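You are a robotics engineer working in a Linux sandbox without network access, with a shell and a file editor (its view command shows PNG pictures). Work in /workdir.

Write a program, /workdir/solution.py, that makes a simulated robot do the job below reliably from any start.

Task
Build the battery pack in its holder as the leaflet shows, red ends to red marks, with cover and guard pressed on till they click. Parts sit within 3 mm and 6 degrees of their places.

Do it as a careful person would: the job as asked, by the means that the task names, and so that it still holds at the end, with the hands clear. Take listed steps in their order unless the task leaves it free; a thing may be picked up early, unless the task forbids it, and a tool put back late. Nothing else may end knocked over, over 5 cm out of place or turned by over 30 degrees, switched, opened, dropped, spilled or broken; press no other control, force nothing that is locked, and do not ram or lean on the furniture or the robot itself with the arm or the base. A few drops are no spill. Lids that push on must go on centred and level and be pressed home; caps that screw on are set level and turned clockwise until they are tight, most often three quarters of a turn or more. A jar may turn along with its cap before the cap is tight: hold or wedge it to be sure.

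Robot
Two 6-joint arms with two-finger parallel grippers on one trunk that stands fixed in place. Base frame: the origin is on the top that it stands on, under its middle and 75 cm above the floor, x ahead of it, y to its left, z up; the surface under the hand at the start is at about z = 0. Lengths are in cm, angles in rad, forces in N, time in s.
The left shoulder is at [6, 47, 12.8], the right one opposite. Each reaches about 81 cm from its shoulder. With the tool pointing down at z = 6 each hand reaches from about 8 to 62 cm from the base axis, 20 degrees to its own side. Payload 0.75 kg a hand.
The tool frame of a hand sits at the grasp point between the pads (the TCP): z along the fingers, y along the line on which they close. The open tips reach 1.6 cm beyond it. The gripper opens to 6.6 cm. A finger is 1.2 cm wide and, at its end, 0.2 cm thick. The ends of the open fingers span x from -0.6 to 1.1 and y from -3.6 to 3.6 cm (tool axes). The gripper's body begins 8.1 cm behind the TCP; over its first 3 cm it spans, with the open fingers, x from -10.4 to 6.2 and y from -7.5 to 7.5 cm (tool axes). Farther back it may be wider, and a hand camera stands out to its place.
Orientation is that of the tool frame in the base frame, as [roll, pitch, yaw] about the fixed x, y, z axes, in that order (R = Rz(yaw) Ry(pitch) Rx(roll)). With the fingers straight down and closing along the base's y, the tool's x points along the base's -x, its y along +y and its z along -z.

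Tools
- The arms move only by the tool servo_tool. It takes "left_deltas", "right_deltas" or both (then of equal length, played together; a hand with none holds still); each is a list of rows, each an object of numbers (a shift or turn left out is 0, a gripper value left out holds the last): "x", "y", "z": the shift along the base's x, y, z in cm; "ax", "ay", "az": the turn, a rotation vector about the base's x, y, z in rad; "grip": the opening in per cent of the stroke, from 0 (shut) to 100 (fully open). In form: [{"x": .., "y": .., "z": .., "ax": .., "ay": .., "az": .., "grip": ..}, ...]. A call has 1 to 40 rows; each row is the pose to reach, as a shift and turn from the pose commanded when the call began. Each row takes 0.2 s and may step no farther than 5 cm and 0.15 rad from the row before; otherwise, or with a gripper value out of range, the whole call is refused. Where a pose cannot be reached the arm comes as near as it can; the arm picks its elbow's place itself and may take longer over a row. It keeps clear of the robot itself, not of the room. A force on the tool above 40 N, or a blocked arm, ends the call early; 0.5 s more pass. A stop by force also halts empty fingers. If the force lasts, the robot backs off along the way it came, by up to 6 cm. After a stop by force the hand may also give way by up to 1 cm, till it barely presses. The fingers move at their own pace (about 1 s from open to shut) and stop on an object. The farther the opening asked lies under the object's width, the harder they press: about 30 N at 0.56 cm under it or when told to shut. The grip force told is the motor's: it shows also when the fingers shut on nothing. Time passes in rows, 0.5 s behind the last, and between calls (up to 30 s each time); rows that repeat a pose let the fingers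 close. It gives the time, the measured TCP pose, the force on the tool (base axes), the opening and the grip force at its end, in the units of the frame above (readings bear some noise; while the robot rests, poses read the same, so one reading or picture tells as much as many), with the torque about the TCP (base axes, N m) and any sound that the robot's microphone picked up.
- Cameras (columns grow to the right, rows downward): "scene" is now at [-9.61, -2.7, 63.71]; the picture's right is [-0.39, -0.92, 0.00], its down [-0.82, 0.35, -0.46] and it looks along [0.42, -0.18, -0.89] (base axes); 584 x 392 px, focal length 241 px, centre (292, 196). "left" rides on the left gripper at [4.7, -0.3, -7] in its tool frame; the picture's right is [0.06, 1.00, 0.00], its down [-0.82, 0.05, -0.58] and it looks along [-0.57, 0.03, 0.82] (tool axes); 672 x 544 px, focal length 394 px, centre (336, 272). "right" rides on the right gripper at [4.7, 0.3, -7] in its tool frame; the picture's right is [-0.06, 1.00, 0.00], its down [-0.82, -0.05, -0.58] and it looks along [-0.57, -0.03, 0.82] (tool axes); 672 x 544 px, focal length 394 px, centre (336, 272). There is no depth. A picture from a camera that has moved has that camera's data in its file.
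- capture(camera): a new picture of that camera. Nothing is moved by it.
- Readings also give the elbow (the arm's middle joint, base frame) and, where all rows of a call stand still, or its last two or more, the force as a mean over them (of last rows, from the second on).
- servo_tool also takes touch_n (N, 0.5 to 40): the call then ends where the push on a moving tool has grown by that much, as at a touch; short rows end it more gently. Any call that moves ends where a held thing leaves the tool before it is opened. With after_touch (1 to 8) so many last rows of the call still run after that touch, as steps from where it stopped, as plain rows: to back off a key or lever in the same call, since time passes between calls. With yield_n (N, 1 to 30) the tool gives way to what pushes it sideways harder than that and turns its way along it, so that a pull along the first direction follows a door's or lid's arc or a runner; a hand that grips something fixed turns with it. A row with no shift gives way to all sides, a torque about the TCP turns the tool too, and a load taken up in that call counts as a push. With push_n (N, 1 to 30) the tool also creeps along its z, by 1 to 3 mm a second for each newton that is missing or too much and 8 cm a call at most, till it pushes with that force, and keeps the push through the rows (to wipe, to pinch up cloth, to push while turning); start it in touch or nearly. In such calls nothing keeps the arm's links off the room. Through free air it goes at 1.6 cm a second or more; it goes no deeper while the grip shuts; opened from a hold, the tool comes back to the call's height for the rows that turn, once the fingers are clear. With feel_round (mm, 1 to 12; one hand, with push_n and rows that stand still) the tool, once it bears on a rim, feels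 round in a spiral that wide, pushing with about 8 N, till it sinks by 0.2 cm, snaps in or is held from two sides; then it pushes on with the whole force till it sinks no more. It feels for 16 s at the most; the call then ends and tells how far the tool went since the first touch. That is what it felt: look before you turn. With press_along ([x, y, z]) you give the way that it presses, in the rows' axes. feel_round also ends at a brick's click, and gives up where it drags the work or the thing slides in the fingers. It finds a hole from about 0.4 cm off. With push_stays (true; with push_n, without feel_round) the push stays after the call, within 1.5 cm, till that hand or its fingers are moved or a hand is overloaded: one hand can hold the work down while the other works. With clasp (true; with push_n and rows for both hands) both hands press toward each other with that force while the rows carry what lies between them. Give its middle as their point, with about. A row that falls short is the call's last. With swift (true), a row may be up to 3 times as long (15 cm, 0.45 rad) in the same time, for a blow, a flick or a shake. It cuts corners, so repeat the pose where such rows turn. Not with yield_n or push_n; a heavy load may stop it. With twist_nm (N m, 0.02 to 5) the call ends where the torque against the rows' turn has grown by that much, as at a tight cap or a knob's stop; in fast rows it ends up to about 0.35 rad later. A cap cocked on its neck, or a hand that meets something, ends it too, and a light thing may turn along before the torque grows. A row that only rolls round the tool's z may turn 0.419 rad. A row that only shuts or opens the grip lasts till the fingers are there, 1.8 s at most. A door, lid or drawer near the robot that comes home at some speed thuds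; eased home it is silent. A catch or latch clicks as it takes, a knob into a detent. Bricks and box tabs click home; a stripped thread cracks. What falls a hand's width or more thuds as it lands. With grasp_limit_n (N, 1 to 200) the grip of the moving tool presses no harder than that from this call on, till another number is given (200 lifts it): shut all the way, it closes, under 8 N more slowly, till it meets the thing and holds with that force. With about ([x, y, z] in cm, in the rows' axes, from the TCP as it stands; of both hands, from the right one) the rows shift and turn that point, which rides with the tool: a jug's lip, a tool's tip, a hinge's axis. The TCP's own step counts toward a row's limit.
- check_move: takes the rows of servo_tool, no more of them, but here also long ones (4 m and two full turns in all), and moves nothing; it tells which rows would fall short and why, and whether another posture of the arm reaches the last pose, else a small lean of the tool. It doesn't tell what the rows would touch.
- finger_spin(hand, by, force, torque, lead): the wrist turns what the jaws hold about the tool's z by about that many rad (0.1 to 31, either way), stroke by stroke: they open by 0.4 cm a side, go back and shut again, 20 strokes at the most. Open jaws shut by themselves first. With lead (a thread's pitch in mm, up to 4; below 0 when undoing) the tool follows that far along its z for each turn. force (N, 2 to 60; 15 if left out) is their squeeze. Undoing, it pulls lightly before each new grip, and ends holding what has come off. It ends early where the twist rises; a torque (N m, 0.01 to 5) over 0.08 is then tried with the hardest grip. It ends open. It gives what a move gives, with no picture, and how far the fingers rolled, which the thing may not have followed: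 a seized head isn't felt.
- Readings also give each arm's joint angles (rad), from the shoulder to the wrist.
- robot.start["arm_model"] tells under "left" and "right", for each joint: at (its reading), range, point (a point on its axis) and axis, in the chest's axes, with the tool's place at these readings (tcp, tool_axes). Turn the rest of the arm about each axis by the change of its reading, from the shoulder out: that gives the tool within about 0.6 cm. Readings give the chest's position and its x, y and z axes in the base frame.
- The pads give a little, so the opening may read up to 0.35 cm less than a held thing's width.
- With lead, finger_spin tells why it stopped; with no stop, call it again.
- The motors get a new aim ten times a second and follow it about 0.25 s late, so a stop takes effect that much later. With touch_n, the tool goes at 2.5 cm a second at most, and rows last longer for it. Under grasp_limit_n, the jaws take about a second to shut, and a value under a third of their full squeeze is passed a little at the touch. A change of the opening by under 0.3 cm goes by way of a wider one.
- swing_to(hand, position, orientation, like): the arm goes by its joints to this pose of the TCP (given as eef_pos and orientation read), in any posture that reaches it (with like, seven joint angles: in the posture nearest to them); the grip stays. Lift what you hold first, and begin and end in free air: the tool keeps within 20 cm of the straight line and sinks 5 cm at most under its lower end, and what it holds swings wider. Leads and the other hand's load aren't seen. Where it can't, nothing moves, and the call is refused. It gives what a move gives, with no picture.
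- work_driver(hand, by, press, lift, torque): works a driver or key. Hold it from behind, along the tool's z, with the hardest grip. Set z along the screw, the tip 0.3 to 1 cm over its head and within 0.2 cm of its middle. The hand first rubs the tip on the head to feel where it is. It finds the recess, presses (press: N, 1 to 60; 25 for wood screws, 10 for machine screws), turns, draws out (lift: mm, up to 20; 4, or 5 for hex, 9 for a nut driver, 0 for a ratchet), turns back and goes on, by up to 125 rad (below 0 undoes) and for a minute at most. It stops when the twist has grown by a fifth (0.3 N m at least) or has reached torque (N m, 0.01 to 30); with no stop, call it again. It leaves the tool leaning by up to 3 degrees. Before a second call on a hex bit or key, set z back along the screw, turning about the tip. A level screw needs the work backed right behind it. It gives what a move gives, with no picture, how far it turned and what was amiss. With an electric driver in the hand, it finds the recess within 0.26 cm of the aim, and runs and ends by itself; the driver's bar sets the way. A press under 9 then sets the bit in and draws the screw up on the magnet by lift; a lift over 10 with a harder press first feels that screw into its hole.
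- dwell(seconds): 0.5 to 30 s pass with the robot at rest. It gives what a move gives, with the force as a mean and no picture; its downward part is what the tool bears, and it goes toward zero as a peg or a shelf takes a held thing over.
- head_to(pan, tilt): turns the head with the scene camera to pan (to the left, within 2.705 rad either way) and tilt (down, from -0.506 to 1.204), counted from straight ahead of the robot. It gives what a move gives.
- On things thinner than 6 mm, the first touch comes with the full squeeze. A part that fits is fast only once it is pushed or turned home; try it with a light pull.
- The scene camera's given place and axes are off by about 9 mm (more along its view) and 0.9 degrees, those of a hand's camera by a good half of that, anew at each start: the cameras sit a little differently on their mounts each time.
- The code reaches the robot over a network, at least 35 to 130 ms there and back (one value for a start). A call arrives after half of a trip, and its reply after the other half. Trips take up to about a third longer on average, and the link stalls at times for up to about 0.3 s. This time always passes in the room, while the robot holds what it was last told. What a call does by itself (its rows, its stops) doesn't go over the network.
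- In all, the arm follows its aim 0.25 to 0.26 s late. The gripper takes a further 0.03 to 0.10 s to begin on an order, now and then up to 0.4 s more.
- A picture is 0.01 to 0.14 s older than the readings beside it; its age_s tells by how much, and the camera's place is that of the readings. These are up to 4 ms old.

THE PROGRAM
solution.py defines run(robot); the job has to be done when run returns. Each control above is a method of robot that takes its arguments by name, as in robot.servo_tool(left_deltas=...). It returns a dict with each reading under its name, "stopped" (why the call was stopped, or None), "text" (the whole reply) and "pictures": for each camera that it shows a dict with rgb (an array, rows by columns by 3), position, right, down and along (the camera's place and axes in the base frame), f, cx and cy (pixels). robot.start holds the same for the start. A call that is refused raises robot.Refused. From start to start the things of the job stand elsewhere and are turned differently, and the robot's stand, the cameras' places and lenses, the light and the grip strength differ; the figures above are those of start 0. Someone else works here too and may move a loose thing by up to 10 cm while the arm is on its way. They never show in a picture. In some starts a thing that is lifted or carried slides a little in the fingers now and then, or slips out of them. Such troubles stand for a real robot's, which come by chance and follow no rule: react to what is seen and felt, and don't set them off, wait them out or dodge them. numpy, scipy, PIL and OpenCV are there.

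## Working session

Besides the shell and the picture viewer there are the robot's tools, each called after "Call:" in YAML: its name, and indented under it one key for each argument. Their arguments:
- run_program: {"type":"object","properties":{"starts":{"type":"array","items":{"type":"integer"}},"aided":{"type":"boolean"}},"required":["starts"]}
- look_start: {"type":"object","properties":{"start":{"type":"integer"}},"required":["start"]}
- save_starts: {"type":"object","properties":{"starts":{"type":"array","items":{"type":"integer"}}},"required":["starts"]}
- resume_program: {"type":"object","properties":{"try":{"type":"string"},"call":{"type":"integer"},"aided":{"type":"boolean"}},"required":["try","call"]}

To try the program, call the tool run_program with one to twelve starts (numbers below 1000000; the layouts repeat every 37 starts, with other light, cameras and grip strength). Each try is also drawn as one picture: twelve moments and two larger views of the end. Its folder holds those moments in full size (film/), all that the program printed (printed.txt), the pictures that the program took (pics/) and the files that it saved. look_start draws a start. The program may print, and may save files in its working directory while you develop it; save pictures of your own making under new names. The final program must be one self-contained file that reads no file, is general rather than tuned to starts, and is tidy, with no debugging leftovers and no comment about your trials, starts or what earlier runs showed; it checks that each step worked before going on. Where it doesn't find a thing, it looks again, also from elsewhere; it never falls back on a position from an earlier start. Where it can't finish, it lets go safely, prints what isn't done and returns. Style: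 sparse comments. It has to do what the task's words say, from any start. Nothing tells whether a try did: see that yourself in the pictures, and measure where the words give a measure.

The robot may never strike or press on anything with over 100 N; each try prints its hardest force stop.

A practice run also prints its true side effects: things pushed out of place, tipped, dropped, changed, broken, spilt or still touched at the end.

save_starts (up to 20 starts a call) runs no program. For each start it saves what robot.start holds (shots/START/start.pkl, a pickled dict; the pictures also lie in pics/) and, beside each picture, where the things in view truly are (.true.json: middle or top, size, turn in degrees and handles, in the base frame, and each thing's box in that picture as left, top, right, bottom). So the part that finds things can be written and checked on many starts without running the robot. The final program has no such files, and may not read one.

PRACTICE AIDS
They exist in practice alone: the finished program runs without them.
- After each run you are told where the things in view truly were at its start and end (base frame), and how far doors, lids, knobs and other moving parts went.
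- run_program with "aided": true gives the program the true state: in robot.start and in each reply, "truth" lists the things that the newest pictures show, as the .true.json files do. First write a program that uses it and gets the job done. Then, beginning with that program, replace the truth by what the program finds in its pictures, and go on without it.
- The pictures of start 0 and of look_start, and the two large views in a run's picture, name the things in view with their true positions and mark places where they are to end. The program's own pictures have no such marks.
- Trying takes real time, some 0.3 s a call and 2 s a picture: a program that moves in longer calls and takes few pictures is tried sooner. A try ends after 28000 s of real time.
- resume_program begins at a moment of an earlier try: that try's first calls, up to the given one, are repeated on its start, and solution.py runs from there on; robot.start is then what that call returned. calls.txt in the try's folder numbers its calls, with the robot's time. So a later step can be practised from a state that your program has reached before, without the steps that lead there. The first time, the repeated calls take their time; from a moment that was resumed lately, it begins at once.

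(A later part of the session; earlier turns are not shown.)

```bash
cd /workdir && sed -n 1,310p src/f_job.py
```

```text
# ---------------------------------------------------------------- the job

Plan = namedtuple('Plan', 'cost arm pick hold width opening target final')
LYING = spread(1.0, 1.0, 0.5, 0.003, 0.003, 0.2)
ASKEW = spread(1.0, 1.0, 1.0, 0.15, 0.15, 0.2)
TABLE_MIDDLE, TABLE_RADIUS = (22.0, 0.0), 58.0
MAP, LEAFLET_LEAN = shift(-20, -80), 0.25
# Heights over its seat at which a part clears the pack and at which it can catch on it.
GUIDES = {'cell': (0.87, 0.87), 'clamp': (1.45, 1.45), 'board': (0.55, 0.55), 'cover': (3.3, 1.0), 'guard': (1.3, 1.2)}
SNAPPING = (COVER, GUARD)


class Part:
    """A loose part: its pose on the table or, once held, in the tool frame."""

    def __init__(self, kind, pose):
        self.kind, self.pose, self.held, self.width, self.handled = kind, pose, None, None, False


def differs(kind, A, B, distance, angle):
    return norm(A[:3, 3] - B[:3, 3]) > distance or abs(wrap(yaw_of(inv(A) @ B), kind.period)) > angle


def dipped(hold, along, lift):
    """A cell's pose from its seat with the end far from the fingers dipped; along and lift tell where that end is."""
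    end = -np.sign(apply(hold, TIP)[1])
    return shift(0, end * (3.25 + along), lift) @ turn(x=-end * 0.16) @ shift(0, -end * 3.25)


def by_post(seat):
    return abs(seat[1, 3]) > 1.5 * PITCH


class Job:
    def __init__(self, robot):
        self.link = Link(robot)
        self.arms = [Arm(self.link, name) for name in ('left', 'right')]
        self.case, self.pack, self.top = None, CASE.model, PIN_Z
        self.scene_error, self.leaflet_distance = np.eye(4), None
        self.loose, self.seated, self.solids, self.red_votes = [], [], [], np.zeros(5)

    # -------- getting about

    def clearance(self, points):
        """Distance on the table from the leaflets' feet, negative behind them."""
        x, y = np.clip(apply(inv(self.scene_error @ MAP), points)[:, :2], 0, 159).astype(int).T
        return self.leaflet_distance[y, x]

    def things(self, but=None):
        return [(p.kind.model, p.pose) for p in self.loose if p is not but] + [(self.pack, self.case)] * (self.case is not None)

    def crowding(self, T, opening, but=None):
        """How closely the hand at T comes to the table, the leaflets and other things."""
        points = apply(T, hand_points(opening))
        cost = 5 * max(0, 1.2 - points[-10:, 2].min()) + 10 * max(0, -points[:, 2].min())
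        if self.leaflet_distance is not None:
            outer = np.vstack([points, apply(T, WRIST + [(-4, 0, 0), (4, 0, 0), (0, -4, 0), (0, 4, 0)])])
            room = (self.clearance(outer) + LEAFLET_LEAN * outer[:, 2]).min()
            cost += 0.6 * max(0, 3.5 - room) + 8 * max(0, -room)
        low = points[points[:, 2] < self.floor()]
        for model, pose in self.things(but):
            if len(low) and norm(pose[:3, 3] - T[:3, 3]) < 22:
                room = model.distance(apply(inv(pose), low)).min()
                cost += 1.5 * max(0, 0.7 - room) + 6 * max(0, -room)
        return cost

    def floor(self):
        return max(self.top, COVER.model.high[:, 2].max()) + 2.2

    def route(self, arm, goal, then=()):
        routes = []
        for path in arm.routes(arm.tool(), goal, self.floor()):
            cost = max(min(arm.strain(T), 50) + self.crowding(T, 4.0) for T in path[::2] + path[-1:])
            if cost < 1 and not routes and arm.can(path + list(then)):
                return path
            routes.append((cost + 0.02 * len(path), path))
        routes.sort(key=lambda r: r[0])
        return next((path for cost, path in routes[:4] if cost < 50 and arm.can(path + list(then))), None)

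    def travel(self, arm, goal, opening=None):
        for other in self.arms:
            if other is not arm and goal is not arm.home:
                self.park(other)
        for _ in range(3):
            if arm.strain(arm.tool()) == np.inf:
                arm.unbend()
            path = self.route(arm, goal)
            if path is None:
                return False
            if arm.move(path, opening):
                arm.settle(goal, 0.5, 2)
                return True
        return False

    def park(self, arm):
        if norm(arm.tool()[:3, 3] - arm.home[:3, 3]) > 4 and not self.travel(arm, arm.home):
            raise Trouble(f'the {arm.name} arm finds no way back')

    def view_from(self, arm, grasp, opening=OPEN):
        """Goes to where the camera shows what the hand would hold at grasp."""
        out = unit((grasp[:3, 3] - arm.shoulder[:3, 3]) * [1, 1, 0])
        options = [(abs(x - 2) * 0.15 + abs(z - 7) * 0.2 + abs(d) * 0.25, shift(*(out * d)) @ raised(grasp @ shift(x=x), z))
                   for x in (2, 0, -2) for z in (7, 5.5) for d in (0, -2, 2, 4)]
        options = sorted(((cost + arm.strain(T) + self.crowding(T, opening), T) for cost, T in options), key=lambda o: o[0])
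        return any(self.travel(arm, T, opening) for cost, T in options[:5] if cost < 20)

    # -------- finding things

    def overview(self, pan=0.0):
        for arm in self.arms:
            self.park(arm)
        self.link.robot.head_to(pan=pan, tilt=1.08)
        view = View(self.link.picture('scene'))
        view.pose = self.scene_error @ view.pose
        #D dev_view(None, view)
        return view

    def map_leaflets(self, view):
        """Marks the wide stretches ahead in which the table does not show."""
        light = cv2.GaussianBlur(np.log(view.relative.mean(2) + 0.05), (0, 0), 0.9)
        bare = (norm(unit(view.relative) - unit(np.ones(3))) < 0.034) & (np.hypot(*np.gradient(light)) < 0.038)
        bare = cv2.erode(cv2.medianBlur(bare.astype(np.uint8), 3), np.ones((2, 2), np.uint8))
        _, labels, stats, _ = cv2.connectedComponentsWithStats(bare, connectivity=4)
        hidden = (bare == 0) | (stats[labels, cv2.CC_STAT_AREA] < 2000)
        hidden = (view.from_above(hidden.astype(np.float32), MAP, 1.0, 160, 1.0) > 0.5).astype(np.uint8)
        hidden[:, :48] = 0
        mask = np.zeros_like(hidden)
        for degrees in range(-28, 29, 4):
            corners = np.round(cv2.boxPoints(((16, 16), (14, 27), degrees))).astype(np.int32)
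            block = cv2.fillPoly(np.zeros((33, 33), np.uint8), [corners], 1)
            mask |= cv2.morphologyEx(hidden, cv2.MORPH_OPEN, block & block[::-1, ::-1])
        self.leaflet_distance = cv2.distanceTransform(1 - mask, cv2.DIST_L2, 3) - cv2.distanceTransform(mask, cv2.DIST_L2, 3)

    def on_holder(self, pose):
        return bool(np.all(np.abs(apply(inv(self.case), pose[:3, 3])[:2]) < CASE.model.half[:2] + 0.5))

    def candidates(self, view, kind, centre=TABLE_MIDDLE, radius=TABLE_RADIUS):
        """Where this view may show such a part: first on the table, then fallen on the pack."""
        step = 0.35 if radius > 20 else 0.2
        poses = spot(view, kind, centre, radius, CRADLE_Z if kind is CELL else 0.0, step)
        poses = [p for p in poses if self.clearance(p[None, :3, 3])[0] > 1 and norm(p[:2, 3]) > 5
                 and all(norm(p[:2, 3] - arm.shoulder[:2, 3]) > 10 for arm in self.arms)]
        if kind is CASE:
            return poses
        fallen = spot(view, kind, self.case[:2, 3], 11, 5.6 if kind is GUARD else 3.5, step)
        return [p for p in poses if not self.on_holder(p)] + [
            p for p in fallen if self.on_holder(p) and norm(p[:2, 3] - centre) < radius
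            and all(differs(kind, p, self.case @ seat, 1.3, 0.3) for k, seat in self.seated if k is kind)]

    def lookouts(self):
        for pan in (0.0, 0.4, -0.4):
            yield self.overview(pan)
        for (x, y, yaw), arm in itertools.product(((20, 4, 0), (20, 26, 0), (30, 6, 2.6), (28, 28, 2.6), (26, 46, 0.5)), self.arms):
            side = np.sign(arm.shoulder[1, 3])
            if self.travel(arm, flat(x, side * y, -side * yaw, 17) @ DOWN, OPEN):
                yield arm.look()

    def search(self, kind):
        """Looks all over the table for a loose part of this kind."""
        self.loose = [p for p in self.loose if p.kind is not kind]
        refuted = []
        for view in self.lookouts():
            parts = [Part(kind, p) for p in self.candidates(view, kind) if all(differs(kind, p, q, 2, 0.4) for q in refuted)]
            for part in parts[:2]:
                refuted.append(part.pose)
                if self.find(part):
                    self.loose += [part] + [p for p in parts[:5] if kind is CELL and p is not part and not self.on_holder(p.pose)]
                    return part
        raise Trouble(f'no loose {kind.name} is to be seen')

    def find_case(self):
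        for pan in (0.0, 0.4, -0.4):
            view = self.overview(pan)
            self.map_leaflets(view)
            poses = self.candidates(view, CASE)
            if poses:
                self.case = poses[0]
                return view
        raise Trouble('the lower case is not to be seen')

    def survey(self, arm):
        """Looks at the case from several sides to learn the arm's errors."""
        arm.case_guess = self.case
        for stance in ((-0.3, 0.15, 0, 11), (-1.7, 0.45, 0.1, 9), (1.2, 0.15, 0.3, 9), (2.4, 0.25, -0.3, 9),
                       (0.4, 0.3, 0, 14), (-1.0, 0.3, -0.2, 12), (1.7, 0.3, 0, 12)):
            if len(arm.sightings) >= 4:
                return
            if not self.travel(arm, arm.facing(apply(arm.case(), [0, 0, 2.5]), *stance), OPEN - 0.7 * (len(arm.sightings) % 3)):
                continue
            view = arm.look()
            starts = [arm.case()] if arm.sightings else []
            for _ in range(2):
                fits = [fit(view, self.pack, p, spread(2, 2, 2, 0.1, 0.1, 0.1), reaches=(30, 20, 12, 7, 4, 2.5)) for p in starts]
                #D for f in fits: dev_fit('survey', view, self.pack, f)
                good = [f for f in fits if f.quality > 0.55]
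                if good:
                    arm.calibrate(view, max(good, key=lambda f: f.quality))
                    self.read_marks(view, arm.case())
                    break
                starts = [raised(p, z) for z in (0, -1.2, 1.2) for p in spot(view, CASE, self.case[:2, 3], 12, z, 0.25)[:1]]
        if len(arm.sightings) < 3:
            raise Trouble(f'the {arm.name} hand does not see the case')

    def read_marks(self, view, case):
        """Adds what this view shows of each slot's red mark to the votes for its side."""
        red = view.likeness()[RED]
        for side in (-1, 1):
            for dy in (-0.35, 0.35):
                uv = view.project(apply(case, [(side * (MARK_X - 0.35), y + dy, 2.06) for y in SLOTS]))
                self.red_votes += side * view.sees(uv) * (view.sample(red, uv[None])[0] > 0.6)

    def begin(self):
        view = self.find_case()
        seen = self.case
        for arm in self.arms[::-1]:
            self.survey(arm)
            self.case = arm.case()
        if not np.all(self.red_votes):
            raise Trouble('the red marks are not to be seen')
        self.solids = CASE.model.solids + [disc(side * MARK_X, y, 0.7, (2.0, 2.06), RED) for y, side in zip(SLOTS, np.sign(self.red_votes))]
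        self.pack = Model(self.solids)
        self.scene_error = shift(*(self.case[:3, 3] - seen[:3, 3]))
        view.pose = self.scene_error @ view.pose
        for kind, count in ((CELL, 5), (CLAMP, 1), (BOARD, 1), (COVER, 1), (GUARD, 1)):
            self.loose += [Part(kind, p) for p in self.candidates(view, kind)[:count] if not self.on_holder(p)]
        #D log('votes', self.red_votes, 'parts', [(p.kind.name, p.pose[:2, 3].round(1)) for p in self.loose])

    def locate(self, arm, part, radius):
        """Measures a loose part with the hand's camera; with a radius it is sought that far round."""
        view, kind, others = arm.look(), part.kind, [(self.pack, arm.case())]
        starts, reaches = [part.pose], (10, 6, 3.5, 2.5)
        if radius:
            poses = self.candidates(view, kind, part.pose[:2, 3], radius)
            starts, reaches = sorted(poses, key=lambda p: norm(p[:3, 3] - part.pose[:3, 3]))[:4] + starts, (18, *reaches)
        for start in starts:
            fits = [fit(view, kind.model, start @ turn(z=yaw), LYING, others, reaches)
                    for yaw in ((0, PI / 2) if kind is GUARD and radius else (0,))]
            best = max(fits, key=lambda f: f.quality)
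            if best.quality < 0.62 or self.on_holder(best.pose):
                fits = [fit(view, kind.model, start @ turn(x=tilt), ASKEW, others, reaches) for tilt in (0, 0.2, -0.2)]
                best = max([best] + [f for f in fits if f.quality > best.quality + 0.12], key=lambda f: f.quality)
            #D dev_fit('locate ' + kind.name, view, kind.model, best, others, part.pose)
            if best.quality > 0.55 and all(differs(kind, best.pose, arm.case() @ seat, 0.9, 0.3) for k, seat in self.seated if k is kind):
                if kind is CELL and radius:
                    step = shift(*(best.pose[:3, 3] - part.pose[:3, 3]))
                    for other in self.loose:
                        if other.kind is CELL and other is not part and norm(step[:3, 3]) < 2:
                            other.pose = step @ other.pose
                part.pose = best.pose
                return True
        return False

    def nearest_arm(self, pose):
        return min(self.arms, key=lambda arm: norm(arm.home[:2, 3] - pose[:2, 3]))

    def find(self, part):
        """Looks for the part from close by, round where it is thought to be."""
        arm = self.nearest_arm(part.pose)
        for spin in (0.0, 2.0, -2.0):
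            if self.view_from(arm, arm.facing(part.pose[:3, 3], spin, 0, 0, part.kind.tip + 2.5)) and self.locate(arm, part, 13):
                return True
        return False

    def watch(self, arm):
        """Measures the held part in the fingers and the case under it; gives the case's pose, or None without the part."""
        view, part, case = arm.look(), arm.load, arm.case()
        tool, kind, axes = arm.tool(), part.kind, np.kron(np.eye(2), part.held[:3, :3])

        clear = view.between_fingers() if kind in (CELL, CLAMP, GUARD) else view

        def measure(x, z, pitch, give):
            return fit(clear, kind.model, tool @ shift(x, 0, z) @ pivoted(pitch) @ part.held,
                       axes.T @ spread(0.6, 0.06, 0.5, give / 15, give, 0.012) @ axes, [(self.pack, case)], (14, 8, 4, 2.5))

        best = unturned = measure(0, 0, 0, 0.2 if kind is GUARD else 0.002)
        for z, (x, pitch) in itertools.product((0, 0.6), ((0, 0), (0, 0.22), (0, -0.22), (0, 0.48), (0, -0.48), (0.7, 0), (-0.7, 0))):
            found = measure(x, z, pitch, 0.2)
            if found.quality > max(best.quality, unturned.quality + 0.08) and found.count > 0.5 * unturned.count:
                best = found
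            if best.quality > 0.72:
                break
        #D dev_fit('held ' + kind.name, clear, kind.model, best, [(self.pack, case)], tool @ part.held)
        if best.quality < 0.4:
            return None
        part.held = inv(tool) @ best.pose
        return self.see_case(arm, view, [(kind.model, best.pose)])

    def see_case(self, arm, view, others=()):
        found = fit(view, self.pack, arm.case(), spread(0.2, 0.2, 0.2, 0.008, 0.008, 0.008), others, (10, 6, 3.5, 2.5))
        #D dev_fit('case', view, self.pack, found, others, arm.case())
        return arm.calibrate(view, found) if found.quality > 0.5 and found.count > 35 else arm.case()

    # -------- taking a part

    def grasps(self, kind):
        """Ways to hold a part: cost, tool pose in the part's frame, width, offset from the middle and lean."""
        for (side, width), flip, offset, lean in itertools.product(
                enumerate(kind.widths), (0, PI), kind.offsets, (0, 0.15, -0.15, 0.3, -0.3, 0.45, -0.45, 0.6, -0.6)):
            hold = (turn(z=flip + (1 - side) * PI / 2) @ shift(offset, 0, kind.tip + 0.45 * abs(np.sin(lean)))
                    @ turn(y=lean) @ DOWN @ shift(*-TIP))
            yield 1.5 * abs(lean) + 4 * lean ** 2 + 0.3 * abs(offset) + 0.05 * (offset > 0), hold, width, offset, lean

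    def plans(self, arm, part, targets, final):
        kind, dip = part.kind, final and part.kind is CELL
        skews = ([(2.5 * abs(a), turn(y=a)) for a in (0, 0.2, -0.2, 0.35, -0.35, 0.5, -0.5)] if kind is CELL else
                 [(6 * abs(a), turn(z=a)) for a in (0, 0.2, -0.2, 0.4, -0.4)])
        for cost, hold, width, offset, lean in self.grasps(kind):
            if dip and (not offset or by_post(targets[0]) and offset * lean <= 0):
```

```bash
cd /workdir && sed -n 311,610p src/f_job.py
```

```text
                continue
            if final and (abs(lean) > 0.5 or kind is GUARD and offset):
                continue
            ends = [(max(arm.strain(T), arm.strain(raised(T, 4.5)) - 0.3) + 3 * abs(roll), target, turn(y=roll))
                    for target in targets for roll in ((0, 0.12, -0.12, 0.24, -0.24) if dip else (0,))
                    for T in [arm.case() @ target @ (dipped(hold, 0, 0) if dip else np.eye(4)) @ turn(y=roll) @ hold]]
            strain, target, roll = min(ends, key=lambda e: e[0])
            if strain == np.inf:
                continue
            for extra, skew in skews:
                T = part.pose @ skew @ hold
                total = cost + extra + strain + arm.strain(T)
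                if total < 20:
                    opening = width + (1.6 + 4 * abs(skew[0, 1]) if kind is not CELL else 0.5 if self.on_holder(part.pose) else 1.0)
                    total += self.crowding(T, opening, part) + 0.04 * norm(gap(arm.tool(), T)[3:])
                if total < 20:
                    yield Plan(total, arm, skew @ hold, roll @ hold, width, opening, target, final)

    def free_spot(self, arm, part):
        """Poses, in the case's frame, at which the arm can set the part down to grip it anew."""
        side = np.sign(arm.shoulder[1, 3])
        points = np.array([(x, side * y, 0) for x in range(14, 37, 2) for y in range(12, 42, 2)], float)
        room = np.min([model.distance(apply(inv(pose), points)) for model, pose in self.things(part)]
                      + [self.clearance(points) - 4, norm(points[:, :2] - arm.shoulder[:2, 3]) - 15], axis=0)
        x, y, _ = points[room.argmax()]
        return [inv(arm.case()) @ flat(x, y, yaw, 0.9 * (part.kind is CELL)) for yaw in np.arange(4) * PI / 2]

    def choose(self, part, seats):
        plans = [plan for arm in self.arms for plan in self.plans(arm, part, seats, True)]
        if min([p.cost for p in plans], default=99) > 2.5:
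            plans += [plan._replace(cost=plan.cost + 2.5) for arm in self.arms
                      for plan in self.plans(arm, part, self.free_spot(arm, part), False)]
        for plan in sorted(plans, key=lambda p: p.cost)[:60]:
            arm, T = plan.arm, part.pose @ plan.pick
            for other in self.arms:
                if other is not arm:
                    self.park(other)
            path = next(arm.routes(arm.tool(), T @ shift(z=-3), self.floor()))
            if arm.can(path + [T]) or plan.cost < 1.5 and self.route(arm, T @ shift(z=-3), [T]):
                #D log('plan', part.kind.name, arm.name, round(plan.cost, 2), 'pick', to_vector(plan.pick), 'width', plan.width, plan.final)
                return plan
        return None

    def fetch(self, part, seats):
        """Picks the part up; gives the plan by which it is held, or None if it has to be sought again."""
        kind, measured = part.kind, None
        for _ in range(8):
            plan, before = self.choose(part, seats), part.pose
            if plan is None and measured:
                raise Trouble(f'the {kind.name} lies where no hand can grip it')
            if plan is None or plan.arm is not measured:
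                if not (plan and self.view_from(plan.arm, part.pose @ plan.pick) and self.locate(plan.arm, part, 13)):
                    if not self.find(part):
                        return None
                measured = plan.arm if plan else self.nearest_arm(part.pose)
                continue
            arm, measured = plan.arm, None
            back = shift(z=-(kind.model.high[:, 2].max() - kind.tip + 1.0))
            if (self.reach(arm, part.pose @ plan.pick @ back, plan.opening + 1.0) and self.locate(arm, part, 0)
                    and not differs(kind, before, part.pose, 0.8, 0.1) and self.grasp(arm, part, plan, back)):
                return plan
        return None

    def reach(self, arm, goal, opening):
        """Goes the short way to a goal close by, or else round by a safe height."""
        v = gap(arm.tool(), goal)
        if norm(v[:2]) < 5 and norm(v[3:]) < 0.5:
            path = line(arm.tool(), between(arm.tool(), raised(goal, -v[2] * 0.3), 1.0)) + [goal]
            if arm.can(path) and arm.move(path, opening):
                arm.settle(goal, 0.25, 2)
                return True
        return self.travel(arm, goal, opening)

    def grasp(self, arm, part, plan, back):
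        goal = part.pose @ plan.pick
        arm.move([goal @ back], plan.opening)
        arm.settle(goal @ back, 0.12, 2, goal[:3, 2])
        left = arm.creep(goal, 7, 0.6, goal[:3, 2])
        if left < 0.35:
            arm.grip(0)
        #D log('grasp', part.kind.name, 'left', round(left, 2), 'width', arm.opening(), gap(arm.tool(), goal) * DEG)
        if left >= 0.35 or not -0.45 < arm.opening() - plan.width < 0.2:
            arm.grip(plan.opening)
            arm.move(line(arm.tool(), goal @ back))
            return False
        x, _, z, _, pitch, _ = to_vector(inv(arm.tool()) @ goal)
        part.held, part.width = shift(x, 0, z) @ turn(y=pitch) @ inv(plan.hold), plan.width
        arm.load = part
        self.loose.remove(part)
        arm.move(line(arm.tool(), raised(arm.tool(), 2.5), 0.9))
        return True

    # -------- putting it in

    def carry(self, arm, seat):
        """Brings the load high over its seat; gives whether it still sits well enough in the fingers to go in."""
        part = arm.load
        if not self.travel(arm, arm.above(arm.case() @ seat @ inv(part.held), self.floor())) or self.watch(arm) is None:
            return False
        hold = inv(part.held)
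        if part.kind is CELL:
            if abs(apply(hold, TIP)[1]) < (2.0 if by_post(seat) else 1.2):
                return False
            hold = dipped(hold, 0, 0) @ hold
        home = arm.case() @ seat @ hold
        return max(arm.strain(home), arm.strain(raised(home, 4))) < 5 and home[:3, 2] @ PLUMB > np.cos(0.65)

    def hover(self, arm, pose):
        """Lowers the load to pose, in the case's frame, and trims it by sight; gives the case's pose or None."""
        goal = arm.case() @ pose @ inv(arm.load.held)
        arm.settle(raised(goal, 1.6), 0.3, 2)
        arm.creep(goal, 7, 0.55)
        before = arm.load.held
        case = self.watch(arm)
        if case is None or norm(gap(before, arm.load.held)[3:]) > 0.15:
            return None
        arm.settle(case @ pose @ inv(arm.load.held), 0.05, 4)
        return case

    def lift(self, arm, height):
        arm.move(line(arm.tool(), raised(arm.tool(), height), 0.7))

    def let_go(self, arm, spare):
        part = arm.load
        part.pose, part.handled, arm.load = arm.tool() @ part.held, True, None
        self.loose.append(part)
        arm.grip(part.width + spare)
        self.lift(arm, 2.8)

    def lay_cell(self, arm, seat):
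        """Dips the far end into the slot, slides it against the wall and lowers the held end."""
        case = None
        for _ in range(3):
            if case is None and self.carry(arm, seat):
                case = self.hover(arm, seat @ dipped(inv(arm.load.held), -0.45, 1.25))
        if case is None:
            return False
        hold = inv(arm.load.held)
        arm.creep(case @ seat @ dipped(hold, -0.45, 0.15) @ hold, 6, 0.4)
        for along in (0.0, 0.15):
            arm.move([case @ seat @ dipped(hold, along, 0.1) @ hold])
            #D log('  slide', to_vector(inv(case @ seat @ dipped(hold, 0, 0)) @ arm.tool() @ arm.load.held) * DEG, arm.force())
        tips = apply(arm.tool(), [TIP + (x, y, 0) for x in (-0.4, 0.4) for y in (-1, 1)])
        arm.creep(raised(arm.tool(), WALL_Z + 0.1 + case[2, 3] - tips[:, 2].min()), 9, 0.3, steer=False)
        #D dev_peek(self, arm, seat)
        self.let_go(arm, 0.3)
        return True

    def push_on(self, arm, seat):
        """Lowers the load gently over its guides and presses it home; where it catches, it is lifted and tried again."""
        kind, clicks = arm.load.kind, self.link.clicks
        clear, entry = GUIDES[kind.name]
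        for dx, dy in ((0, 0), (0, 0), (0, 0), (0.07, 0), (-0.07, 0), (0, 0.07), (0, -0.07)):
            if not self.carry(arm, seat):
                break
            case = self.hover(arm, shift(dx, dy, clear + 0.5) @ seat)
            if case is None:
                continue
            home = case @ shift(dx, dy) @ seat @ inv(arm.load.held)
            arm.creep(raised(home, entry + 0.35), 6, 0.5)
            arm.thread(raised(home, entry - 0.25))
            height = arm.creep(raised(home, -0.4), 4.5, 0.22, steer=False) - 0.4
            entered = height < (0.45 if kind in SNAPPING else 0.25) and norm(gap(home, arm.tool())[:2]) < 0.35
            #D log('entered', kind.name, gap(home, arm.tool()) * DEG, arm.force())
            if kind in SNAPPING and entered and self.link.clicks == clicks:
                arm.creep(raised(home, -0.6), 22, 0.28, steer=False)
                #D log('pushed', kind.name, gap(home, arm.tool()) * DEG, arm.force(), 'clicks', self.link.clicks)
            #D dev_peek(self, arm, seat)
            if self.link.clicks > clicks:
                arm.move([raised(arm.tool(), -0.25)])
            if entered or self.link.clicks > clicks:
                self.let_go(arm, 1.2)
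                return True
            self.lift(arm, 1.5)
        return False

    def press(self, arm, part):
        """Presses with the shut fingers on the middle of a part that has not clicked."""
        goal = arm.facing(apply(part.pose, [0, 0, part.kind.model.high[:, 2].max()]), 0, 0, 0, 0) @ shift(*-TIP)
        if self.travel(arm, raised(goal, 3), 0.0):
            arm.settle(raised(goal, 1.5), 0.1, 3)
            arm.creep(goal, 5, 0.4)
            arm.creep(raised(goal, -1.5), 22, 0.28, steer=False)
            self.lift(arm, 3)

    def set_down(self, arm):
        """Lays the load on a free piece of table or, with no way there, on what is under it."""
        goals = sorted((arm.case() @ target @ inv(arm.load.held) for target in self.free_spot(arm, arm.load)), key=arm.strain)
        any(self.travel(arm, raised(goal, 3.5)) for goal in goals[:3])
        arm.creep(raised(arm.tool(), -arm.lowest(arm.tool()) - 0.4), 5, 0.4)
        self.let_go(arm, 1.2)

    def inspect(self, arm, part, seat):
        """Whether the part sits in its seat; if not, its pose is updated where it can be seen."""
        kind, looks = part.kind, 0
        rise, half = GUIDES[kind.name][1], kind.model.half[1]
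        for stance in ((0, 0.25, 0), (0.9, 0.3, 0.2), (-0.9, 0.4, -0.2), (0, 0.5, 0), (0, 0, 0)):
            if looks == 2 or not self.travel(arm, arm.facing(apply(arm.case() @ seat, [0, 0, 1]), *stance, half + 3.5), OPEN):
                continue
            view, looks = arm.look(), looks + 1
            case = self.see_case(arm, view, [(kind.model, arm.case() @ seat)])
            level, *perched = (
                fit(view, kind.model, case @ seat @ shift(z=z) @ turn(x=tilt / half),
                    spread(0.3, 0.3, 0.003, 1e-4, 1e-4, 0.05 if z or kind is not CELL else 0.003), [(self.pack, case)])
                for z, tilt in np.array([(0, 0), (0.5, 0.5), (0.5, -0.5), (1, 0)]) * rise)
            best, error = max(perched, key=lambda f: f.quality), to_vector(inv(case @ seat) @ level.pose)
            #D dev_fit('level ' + kind.name, view, kind.model, level, [(self.pack, case)], case @ seat)
            #D dev_fit('perched ' + kind.name, view, kind.model, best, [(self.pack, case)], case @ seat)
            if level.quality > max(0.55, best.quality - 0.03) and norm(error[:2]) < 0.25 and abs(error[5]) < 0.04:
                return True
            if best.quality > 0.45:
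                part.pose = best.pose
        return False

    def is_home(self, arm, part, seat, clicks):
        if part.kind not in SNAPPING:
            return self.inspect(arm, part, seat)
        if self.link.clicks == clicks and not differs(part.kind, arm.case() @ seat, part.pose, 0.9, 0.05):
            self.press(arm, part)
        return self.link.clicks > clicks

    def add_to_pack(self, kind, seat):
        if kind is COVER:
            self.solids = [(*solid[:5], False) for solid in self.solids]
        for low, high, paint, bevel, axis, edges in kind.model.solids:
            corners = apply(seat, [low, high])
            axis = axis if axis < 0 else int(np.abs(seat[:3, axis]).argmax())
            self.solids.append((corners.min(0), corners.max(0), paint, bevel, axis, edges and kind is COVER))
        self.seated.append((kind, seat))
        self.pack = Model(self.solids)
        self.top = self.pack.high[:, 2].max()

    def put_in(self, part, seats):
        """One attempt at taking the part to one of the seats; gives the arm that put it there, if one did."""
        try:
            plan = self.fetch(part, seats)
            if plan is None:
                self.loose.remove(part)
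                return None
            insert = self.lay_cell if part.kind is CELL else self.push_on
            if not (plan.final and insert(plan.arm, plan.target)):
                self.set_down(plan.arm)
            return plan.arm
        except Dropped:
            arm = next(arm for arm in self.arms if arm.load is part)
            #D log('DROPPED', part.kind.name, arm.tool()[:3, 3], self.link.reply['stopped'])
            self.let_go(arm, 1.2)
            part.pose = flat(*part.pose[:2, 3], yaw_of(part.pose), min(part.pose[2, 3], 3.5 if self.on_holder(part.pose) else 0.5))
            if not self.find(part):
                self.loose.remove(part)
                return None
            return self.nearest_arm(part.pose)

    def fit_part(self, kind, places):
        """Puts a part of this kind in the first of these places, unless it falls into another; removes that place."""
        turns = [turn(z=yaw) for yaw in np.arange(0, 6, kind.period)]
        for _ in range(10):
            parts, clicks = [p for p in self.loose if p.kind is kind] or [self.search(kind)], self.link.clicks
            part = max(parts, key=lambda p: 100 * p.handled + min(norm(p.pose[:2, 3] - arm.shoulder[:2, 3]) for arm in self.arms))
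            arm = self.put_in(part, [places[0] @ T for T in turns])
            for (i, place), T in itertools.product(enumerate(places), turns):
                if arm and not differs(kind, arm.case() @ place @ T, part.pose, 1.5, 0.2):
                    if self.is_home(arm, part, place @ T, clicks):
                        self.loose.remove(part)
                        self.add_to_pack(kind, places.pop(i))
                        #D log('DONE', kind.name)
                        return
        raise Trouble(f'the {kind.name} could not be put in')

    def build(self):
        self.begin()
        cells = [flat(0, SLOTS[slot], -np.sign(self.red_votes[slot]) * PI / 2, CELL_Z) for slot in (0, 4, 1, 3, 2)]
        while cells:
            self.fit_part(CELL, cells)
        for kind, height in ((CLAMP, POST_Z), (BOARD, 4.75), (COVER, 2.0), (GUARD, 6.3)):
            self.fit_part(kind, [shift(z=height)])

    def clear_away(self):
        for arm in self.arms:
            if arm.load is not None:
                try:
                    self.set_down(arm)
                except Dropped:
                    self.let_go(arm, 1.2)
            self.park(arm)


def run(robot):
    job = Job(robot)
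    #D dev_start(job)
    for step in (job.build, job.clear_away):
        try:
            step()
        except (Trouble, robot.Refused) as trouble:
            print(f'Not finished: {trouble}. In place: {", ".join(kind.name for kind, _ in job.seated) or "nothing"}.')
```

```bash
cd /workdir && cat src/a_geom.py src/b_models.py src/d_parts.py; cat dev/odd.py dev/build.py dev/ev.sh
```

```text
"""Builds the battery pack: five cells, clamp, circuit board, cover and terminal guard.

Lengths are in cm. Poses are 4 x 4 matrices. Parts are found by colour and then measured by fitting
solid models to the edges in the hand cameras' pictures.
"""
import copy
import itertools
from collections import namedtuple

import cv2
import numpy as np
from scipy.spatial.transform import Rotation

PI = np.pi


def turn(x=0.0, y=0.0, z=0.0):
    T = np.eye(4)
    T[:3, :3] = cv2.Rodrigues(np.array([x, y, z], float))[0]
    return T


def shift(x=0.0, y=0.0, z=0.0):
    T = np.eye(4)
    T[:3, 3] = x, y, z
    return T


def inv(T):
    U = np.eye(4)
    U[:3, :3] = T[:3, :3].T
    U[:3, 3] = -T[:3, :3].T @ T[:3, 3]
    return U


def to_pose(v):
    return shift(*v[:3]) @ turn(*v[3:])


def to_vector(T):
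    return np.r_[T[:3, 3], Rotation.from_matrix(T[:3, :3]).as_rotvec()]


def gap(A, B):
    """Shift and rotation vector, in base axes, that lead from pose A to pose B."""
    return np.r_[B[:3, 3] - A[:3, 3], Rotation.from_matrix(B[:3, :3] @ A[:3, :3].T).as_rotvec()]


def moved(T, v):
    U = turn(*v[3:]) @ T
    U[:3, 3] = T[:3, 3] + v[:3]
    return U


def apply(T, points):
    return np.asarray(points, float) @ T[:3, :3].T + T[:3, 3]


def flat(x, y, yaw, z=0.0):
    return shift(x, y, z) @ turn(z=yaw)


def yaw_of(T):
    return np.arctan2(T[1, 0], T[0, 0])


def wrap(angle, period=2 * PI):
    return (angle + period / 2) % period - period / 2


def norm(v):
    return np.linalg.norm(v, axis=-1)


def unit(v):
    return v / np.maximum(norm(v), 1e-9)[..., None]


# ---------------------------------------------------------------- solid models

TABLE, BLACK, WHITE, WOOD, RED, TEAL, GREEN, GREY, YELLOW, STEEL, HOLE = range(11)
PAINT = np.array([(225, 188, 125), (42, 36, 30), (228, 208, 168), (215, 168, 100), (200, 55, 40), (60, 140, 115),
                  (45, 105, 55), (200, 180, 138), (235, 175, 25), (170, 155, 130), (70, 58, 40)], float)


def span(s):
    return sorted(s) if np.ndim(s) else (-s, s)


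def box(x, y, z, paint, bevel=0.0, axis=-1, edges=True):
    """A box, or with an axis the cylinder inside it. Each span is a pair of limits or a half width."""
    spans = np.array([span(s) for s in (x, y, z)], float)
    return spans[:, 0], spans[:, 1], paint, bevel, axis, edges


def disc(x, y, radius, z, paint, **more):
    return box((x - radius, x + radius), (y - radius, y + radius), z, paint, axis=2, **more)


class Model:
    def __init__(self, solids, spacing=0.197):
        self.solids = solids
        self.low, self.high, self.paint, _, self.axis, _ = (np.array(c) for c in zip(*solids))
        self.middle, self.half = (self.high.max(0) + self.low.min(0)) / 2, (self.high.max(0) - self.low.min(0)) / 2
        self.corners = self.middle + self.half * list(itertools.product((-1, 1), repeat=3))
        rows = [r for s in solids if s[5] for r in self.edge_rows(s, spacing)]
        self.point, self.tangent, self.side_a, self.side_b, self.bevel, self.radius = (
            np.concatenate([np.broadcast_to(r[k], r[0].shape if k < 4 else len(r[0])) for r in rows]) for k in range(6))

    @staticmethod
    def edge_rows(solid, spacing):
        low, high, _, bevel, axis, _ = solid
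        mid, half, e = (low + high) / 2, (high - low) / 2, np.eye(3)
        for i in range(3) if axis < 0 else [axis]:
            j, k = (i + 1) % 3, (i + 2) % 3
            count = int(2 * half[i] / spacing)
            line = mid + np.outer((np.arange(count) + 0.5) / max(count, 1) * 2 - 1, e[i] * (half[i] - bevel))
            for s in (-1, 1):
                if axis < 0:
                    for t in (-1, 1):
                        yield line + s * half[j] * e[j] + t * half[k] * e[k], e[i], s * e[j], t * e[k], bevel, 0.0
                    continue
                yield line, e[i], s * e[j], s * e[j], 0.0, s * half[j]
                if s > 0 or half[i] > 0.1:
                    a = np.linspace(0, 2 * PI, max(16, int(2 * PI * half[j] / spacing)), endpoint=False)
                    out = np.outer(np.cos(a), e[j]) + np.outer(np.sin(a), e[k])
                    yield mid + s * half[i] * e[i] + half[j] * out, np.cross(e[i], out), out, s * e[i], bevel, 0.0

    def outline(self, eye):
        """The edge points as seen from eye: for sharp solids, and with their bevels."""
        ray = eye - self.point
        across = unit(np.cross(self.tangent, ray))
        sharp = self.point + across * self.radius[:, None]
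        out = self.side_a + self.side_b
        crease = ((ray * self.side_a).sum(1) > 0) & ((ray * self.side_b).sum(1) > 0)
        bulge = np.where(crease[:, None], unit(out), across * np.sign((across * out).sum(1))[:, None])
        return sharp, sharp + (bulge - out) * self.bevel[:, None]

    def distance(self, points):
        """Distance of each point from the nearest solid, negative inside."""
        offset = np.abs(points[:, None] - (self.low + self.high) / 2)
        half, radial = (self.high - self.low) / 2, (self.axis[:, None] >= 0) & (self.axis[:, None] != np.arange(3))
        beyond = np.where(radial, (norm(offset * radial)[..., None] - half) / np.sqrt(2), offset - half)
        return (norm(np.maximum(beyond, 0)) + np.minimum(beyond.max(2), 0)).min(1)

    def cast(self, eye, rays):
        """Depth, paint and face normal of the first hit of each ray."""
        rays = np.where(np.abs(rays) < 1e-9, 1e-9, rays)
        depth, paint, normal = np.full(len(rays), np.inf), np.zeros(len(rays), int), np.zeros((len(rays), 3))
        for low, high, colour, axis in zip(self.low, self.high, self.paint, self.axis):
            t0, t1 = (low - eye) / rays, (high - eye) / rays
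            enter, leave = np.minimum(t0, t1), np.maximum(t0, t1)
            hit = np.flatnonzero((enter.max(1) < leave.min(1)) & (leave.min(1) > 0) & (enter.max(1) < depth))
            if not len(hit):
                continue
            enter, leave, d = enter[hit], leave[hit], rays[hit]
            face = np.eye(3)[enter.argmax(1)] * -np.sign(d)
            t, good = enter.max(1), np.ones(len(hit), bool)
            if axis >= 0:
                keep = np.arange(3) != axis
                o, r = (eye - (low + high) / 2) * keep, (high - low)[(axis + 1) % 3] / 2
                a, b = ((d * keep) ** 2).sum(1), d @ o
                root = b * b - a * (o @ o - r * r)
                near, far = (-b - np.sqrt(np.abs(root))) / a, (-b + np.sqrt(np.abs(root))) / a
                t = np.maximum(near, enter[:, axis])
                good = (root > 0) & (t < np.minimum(far, leave[:, axis])) & (t < depth[hit])
                face = np.where((near > enter[:, axis])[:, None], (o + d * keep * t[:, None]) / r, face)
            hit = hit[good]
            depth[hit], paint[hit], normal[hit] = t[good], colour, face[good]
        return depth, paint, normal


# ---------------------------------------------------------------- the parts
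# Each lies along its y axis with its origin under its middle; a cell's origin is on its axis.

PITCH, CELL_Z, CRADLE_Z, WALL_Z, POST_Z, PIN_Z, FLANGE_Z = 2.2, 2.95, 1.7, 2.9, 3.85, 5.3, 1.83
SLOTS = PITCH * np.arange(-2, 3)
MARK_X = 2.28

Kind = namedtuple('Kind', 'name model period patches least widths tip offsets', defaults=((), 0.0, (0.0,)))


def case_solids():
    solids = [box(5.54, 10.29, (0, 1.2), WOOD), box(3.92, 7.1, (1.2, FLANGE_Z), BLACK),
              box(3.35, 5.4, (FLANGE_Z, 2.05), BLACK, edges=False)]
    for s, paint in ((-1, RED), (1, BLACK)):
        solids += [box((s * 3.95, s * 5.14), 6.11, (1.2, 1.67), WHITE), box(3.94, (s * 7.12, s * 8.3), (1.2, 1.67), WHITE),
                   box((s * 3.31, s * 3.44), 6.6, (FLANGE_Z, WALL_Z), BLACK),
                   box(3.31, (s * 5.37, s * 6.6), (FLANGE_Z, WALL_Z), BLACK),
                   box(1.19, (s * 5.57, s * 6.48), (WALL_Z, POST_Z), paint), disc(0, s * 6.0, 0.235, (POST_Z, 5.15), paint)]
        solids += [disc(x, s * 9.31, 0.4, (1.2, 1.21), STEEL) for x in (-3.95, 3.95)]
    return solids + [box(3.31, (y - 0.13, y + 0.13), (FLANGE_Z, WALL_Z), BLACK) for y in SLOTS[1:] - PITCH / 2]


def holes(z, paint):
    return [disc(0, y, 0.285, (z - 0.05, z + 0.002), paint) for y in (-6.0, 6.0)]


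def rim(paint, x, y, z):
    """Strips round a part that must not show its paint."""
    return [(paint, False, *place, z) for s in (-1, 1)
            for place in (((s * (x + 0.5), s * (x + 1.2)), y), (x, (s * (y + 0.5), s * (y + 1.2))))]


CASE = Kind('case', Model(case_solids()), 2 * PI,
            [(BLACK, True, 3.6, (-5, 6.8), 2.3), (RED, True, 0.9, (-6.3, -5.7), 3.6), (RED, False, 0.9, (5.7, 6.3), 3.6)]
            + rim(BLACK, 4.1, 7.3, 1.6), 0.15)
CELL = Kind('cell', Model([box(0.9, (-3.25, 1.72), 0.9, TEAL, 0.03, 1), box(0.9, (1.72, 3.25), 0.9, RED, 0.03, 1)]), 2 * PI,
            [(TEAL, True, 0.6, (-3.0, -0.8), 0.3), (TEAL, True, 0.6, (-0.8, 1.4), 0.3), (RED, True, 0.5, (2.0, 3.0), 0.3)], 0.4,
            widths=(1.8,), tip=-0.4, offsets=(-2.4, 2.4, 0.0))
CLAMP = Kind('clamp', Model([box(1.2, 6.6, (0, 0.9), WHITE, 0.03)] + holes(0.9, HOLE)), PI,
             [(WHITE, True, 0.9, (0, 6.3), 0.8), (WHITE, True, 0.9, (-6.3, 0), 0.8)] + rim(WHITE, 1.3, 6.7, 0.5), 0.3,
             widths=(2.4,), tip=0.2, offsets=(0.0, -1.5, 1.5, -3.0, 3.0))
BOARD = Kind('board', Model([box(2.09, 6.6, (0, 0.17), GREEN), box(0.79, 1.09, (0.1, 2.0), BLACK, 0.05),
                             box(1.66, (-5.46, -4.06), (0.17, 0.41), RED)] + holes(0.17, TABLE)
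                            + [box((x - r, x + r), (y - r, y + r), (0.17, 0.29), BLACK)
                               for x, y, r in ((0.7, -2.61, 0.4), (-0.91, 2.8, 0.4), (0.79, 4.5, 0.5))]), 2 * PI,
             [(GREEN, True, 1.8, (-3.8, 6.3), 0.2), (RED, True, 1.3, (-5.2, -4.3), 0.4)] + rim(GREEN, 2.1, 6.6, 0.1), 0.15,
             widths=(1.58, 2.18), tip=0.55)
COVER = Kind('cover', Model([box(3.9, 7.1, (0, 3.6), GREY, 0.13), box(1.3, 1.6, (3.65, 5.6), BLACK, 0.24),
                             box(3.905, 3.49, (0.66, 3.03), HOLE, edges=False)]), PI,
             [(WHITE, True, 3.6, (2.5, 6.8), 3.8), (WHITE, True, 3.6, (-6.8, -2.5), 3.8), (BLACK, True, 1.0, 1.3, 5.5),
              (BLACK, False, 3.6, 6.8, 3.8)] + rim(WHITE, 4.0, 7.2, 3.8), 0.04,
             widths=(2.58, 3.16), tip=4.15)
GUARD = Kind('guard', Model([box(1.65, 1.95, (0, 1.6), YELLOW, 0.2)], 0.1), PI,
             [(YELLOW, True, 1.4, 1.7, 1.5)] + rim(YELLOW, 1.6, 1.9, 1.0), 0.2,
             widths=(3.3, 3.9), tip=0.3, offsets=(0.0, -1.0, 1.0))
import sys,re,glob,os
for d in sorted(glob.glob(f'/workdir/runs/{sys.argv[1]}*')):
    f=d+'/log.txt'
    if not os.path.exists(f): f=d+'/printed.txt'
    L=open(f).read().split('\n'); out=[]; low={}
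    grasps=sum(' grasp ' in l for l in L); ent=sum(' entered ' in l for l in L); chk=sum('CHECK' in l for l in L)
    for l in L:
        m=re.search(r'(survey|locate \w+|held \w+|level \w+|case) q=([\d.]+)',l)
        if m:
            low[m[1]]=min(low.get(m[1],1),float(m[2]))
        if 'DROPPED' in l or ('REPLY' in l and "None ['heard: snap']" not in l) or ' pushed ' in l or (' plan ' in l and l.endswith('False')): out.append(l[:130])
    print(os.path.basename(d),'grasps',grasps,'entries',ent,'checks',chk,'low',{k:v for k,v in low.items() if v<0.62})
    for l in out: print('   ',l)
import sys,glob,re
dev='final' not in sys.argv
s=''.join(open(f).read() for f in sorted(glob.glob('/workdir/src/*.py')))
if dev:
    s=re.sub(r'(?m)^(\s*)#D ',r'\1',s)+open('/workdir/dev/hooks.py').read()
    for f in sys.argv[1:]: s+='\n'+open(f).read()
else:
    s=re.sub(r'(?m)^\s*#D .*\n','',s)
compile(s,'solution.py','exec')
open('/workdir/solution.py','w').write(s)
print(len(s.split('\n')),'lines')
#!/bin/bash
# notable events of a run
f=/workdir/runs/$1/log.txt; [ -f $f ] || f=/workdir/runs/$1/printed.txt
sed -n '/votes/,$p' $f | grep -v "calib\| case q\|creep\|settle\|slide\|peek" | cut -c1-${2:-135}
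```

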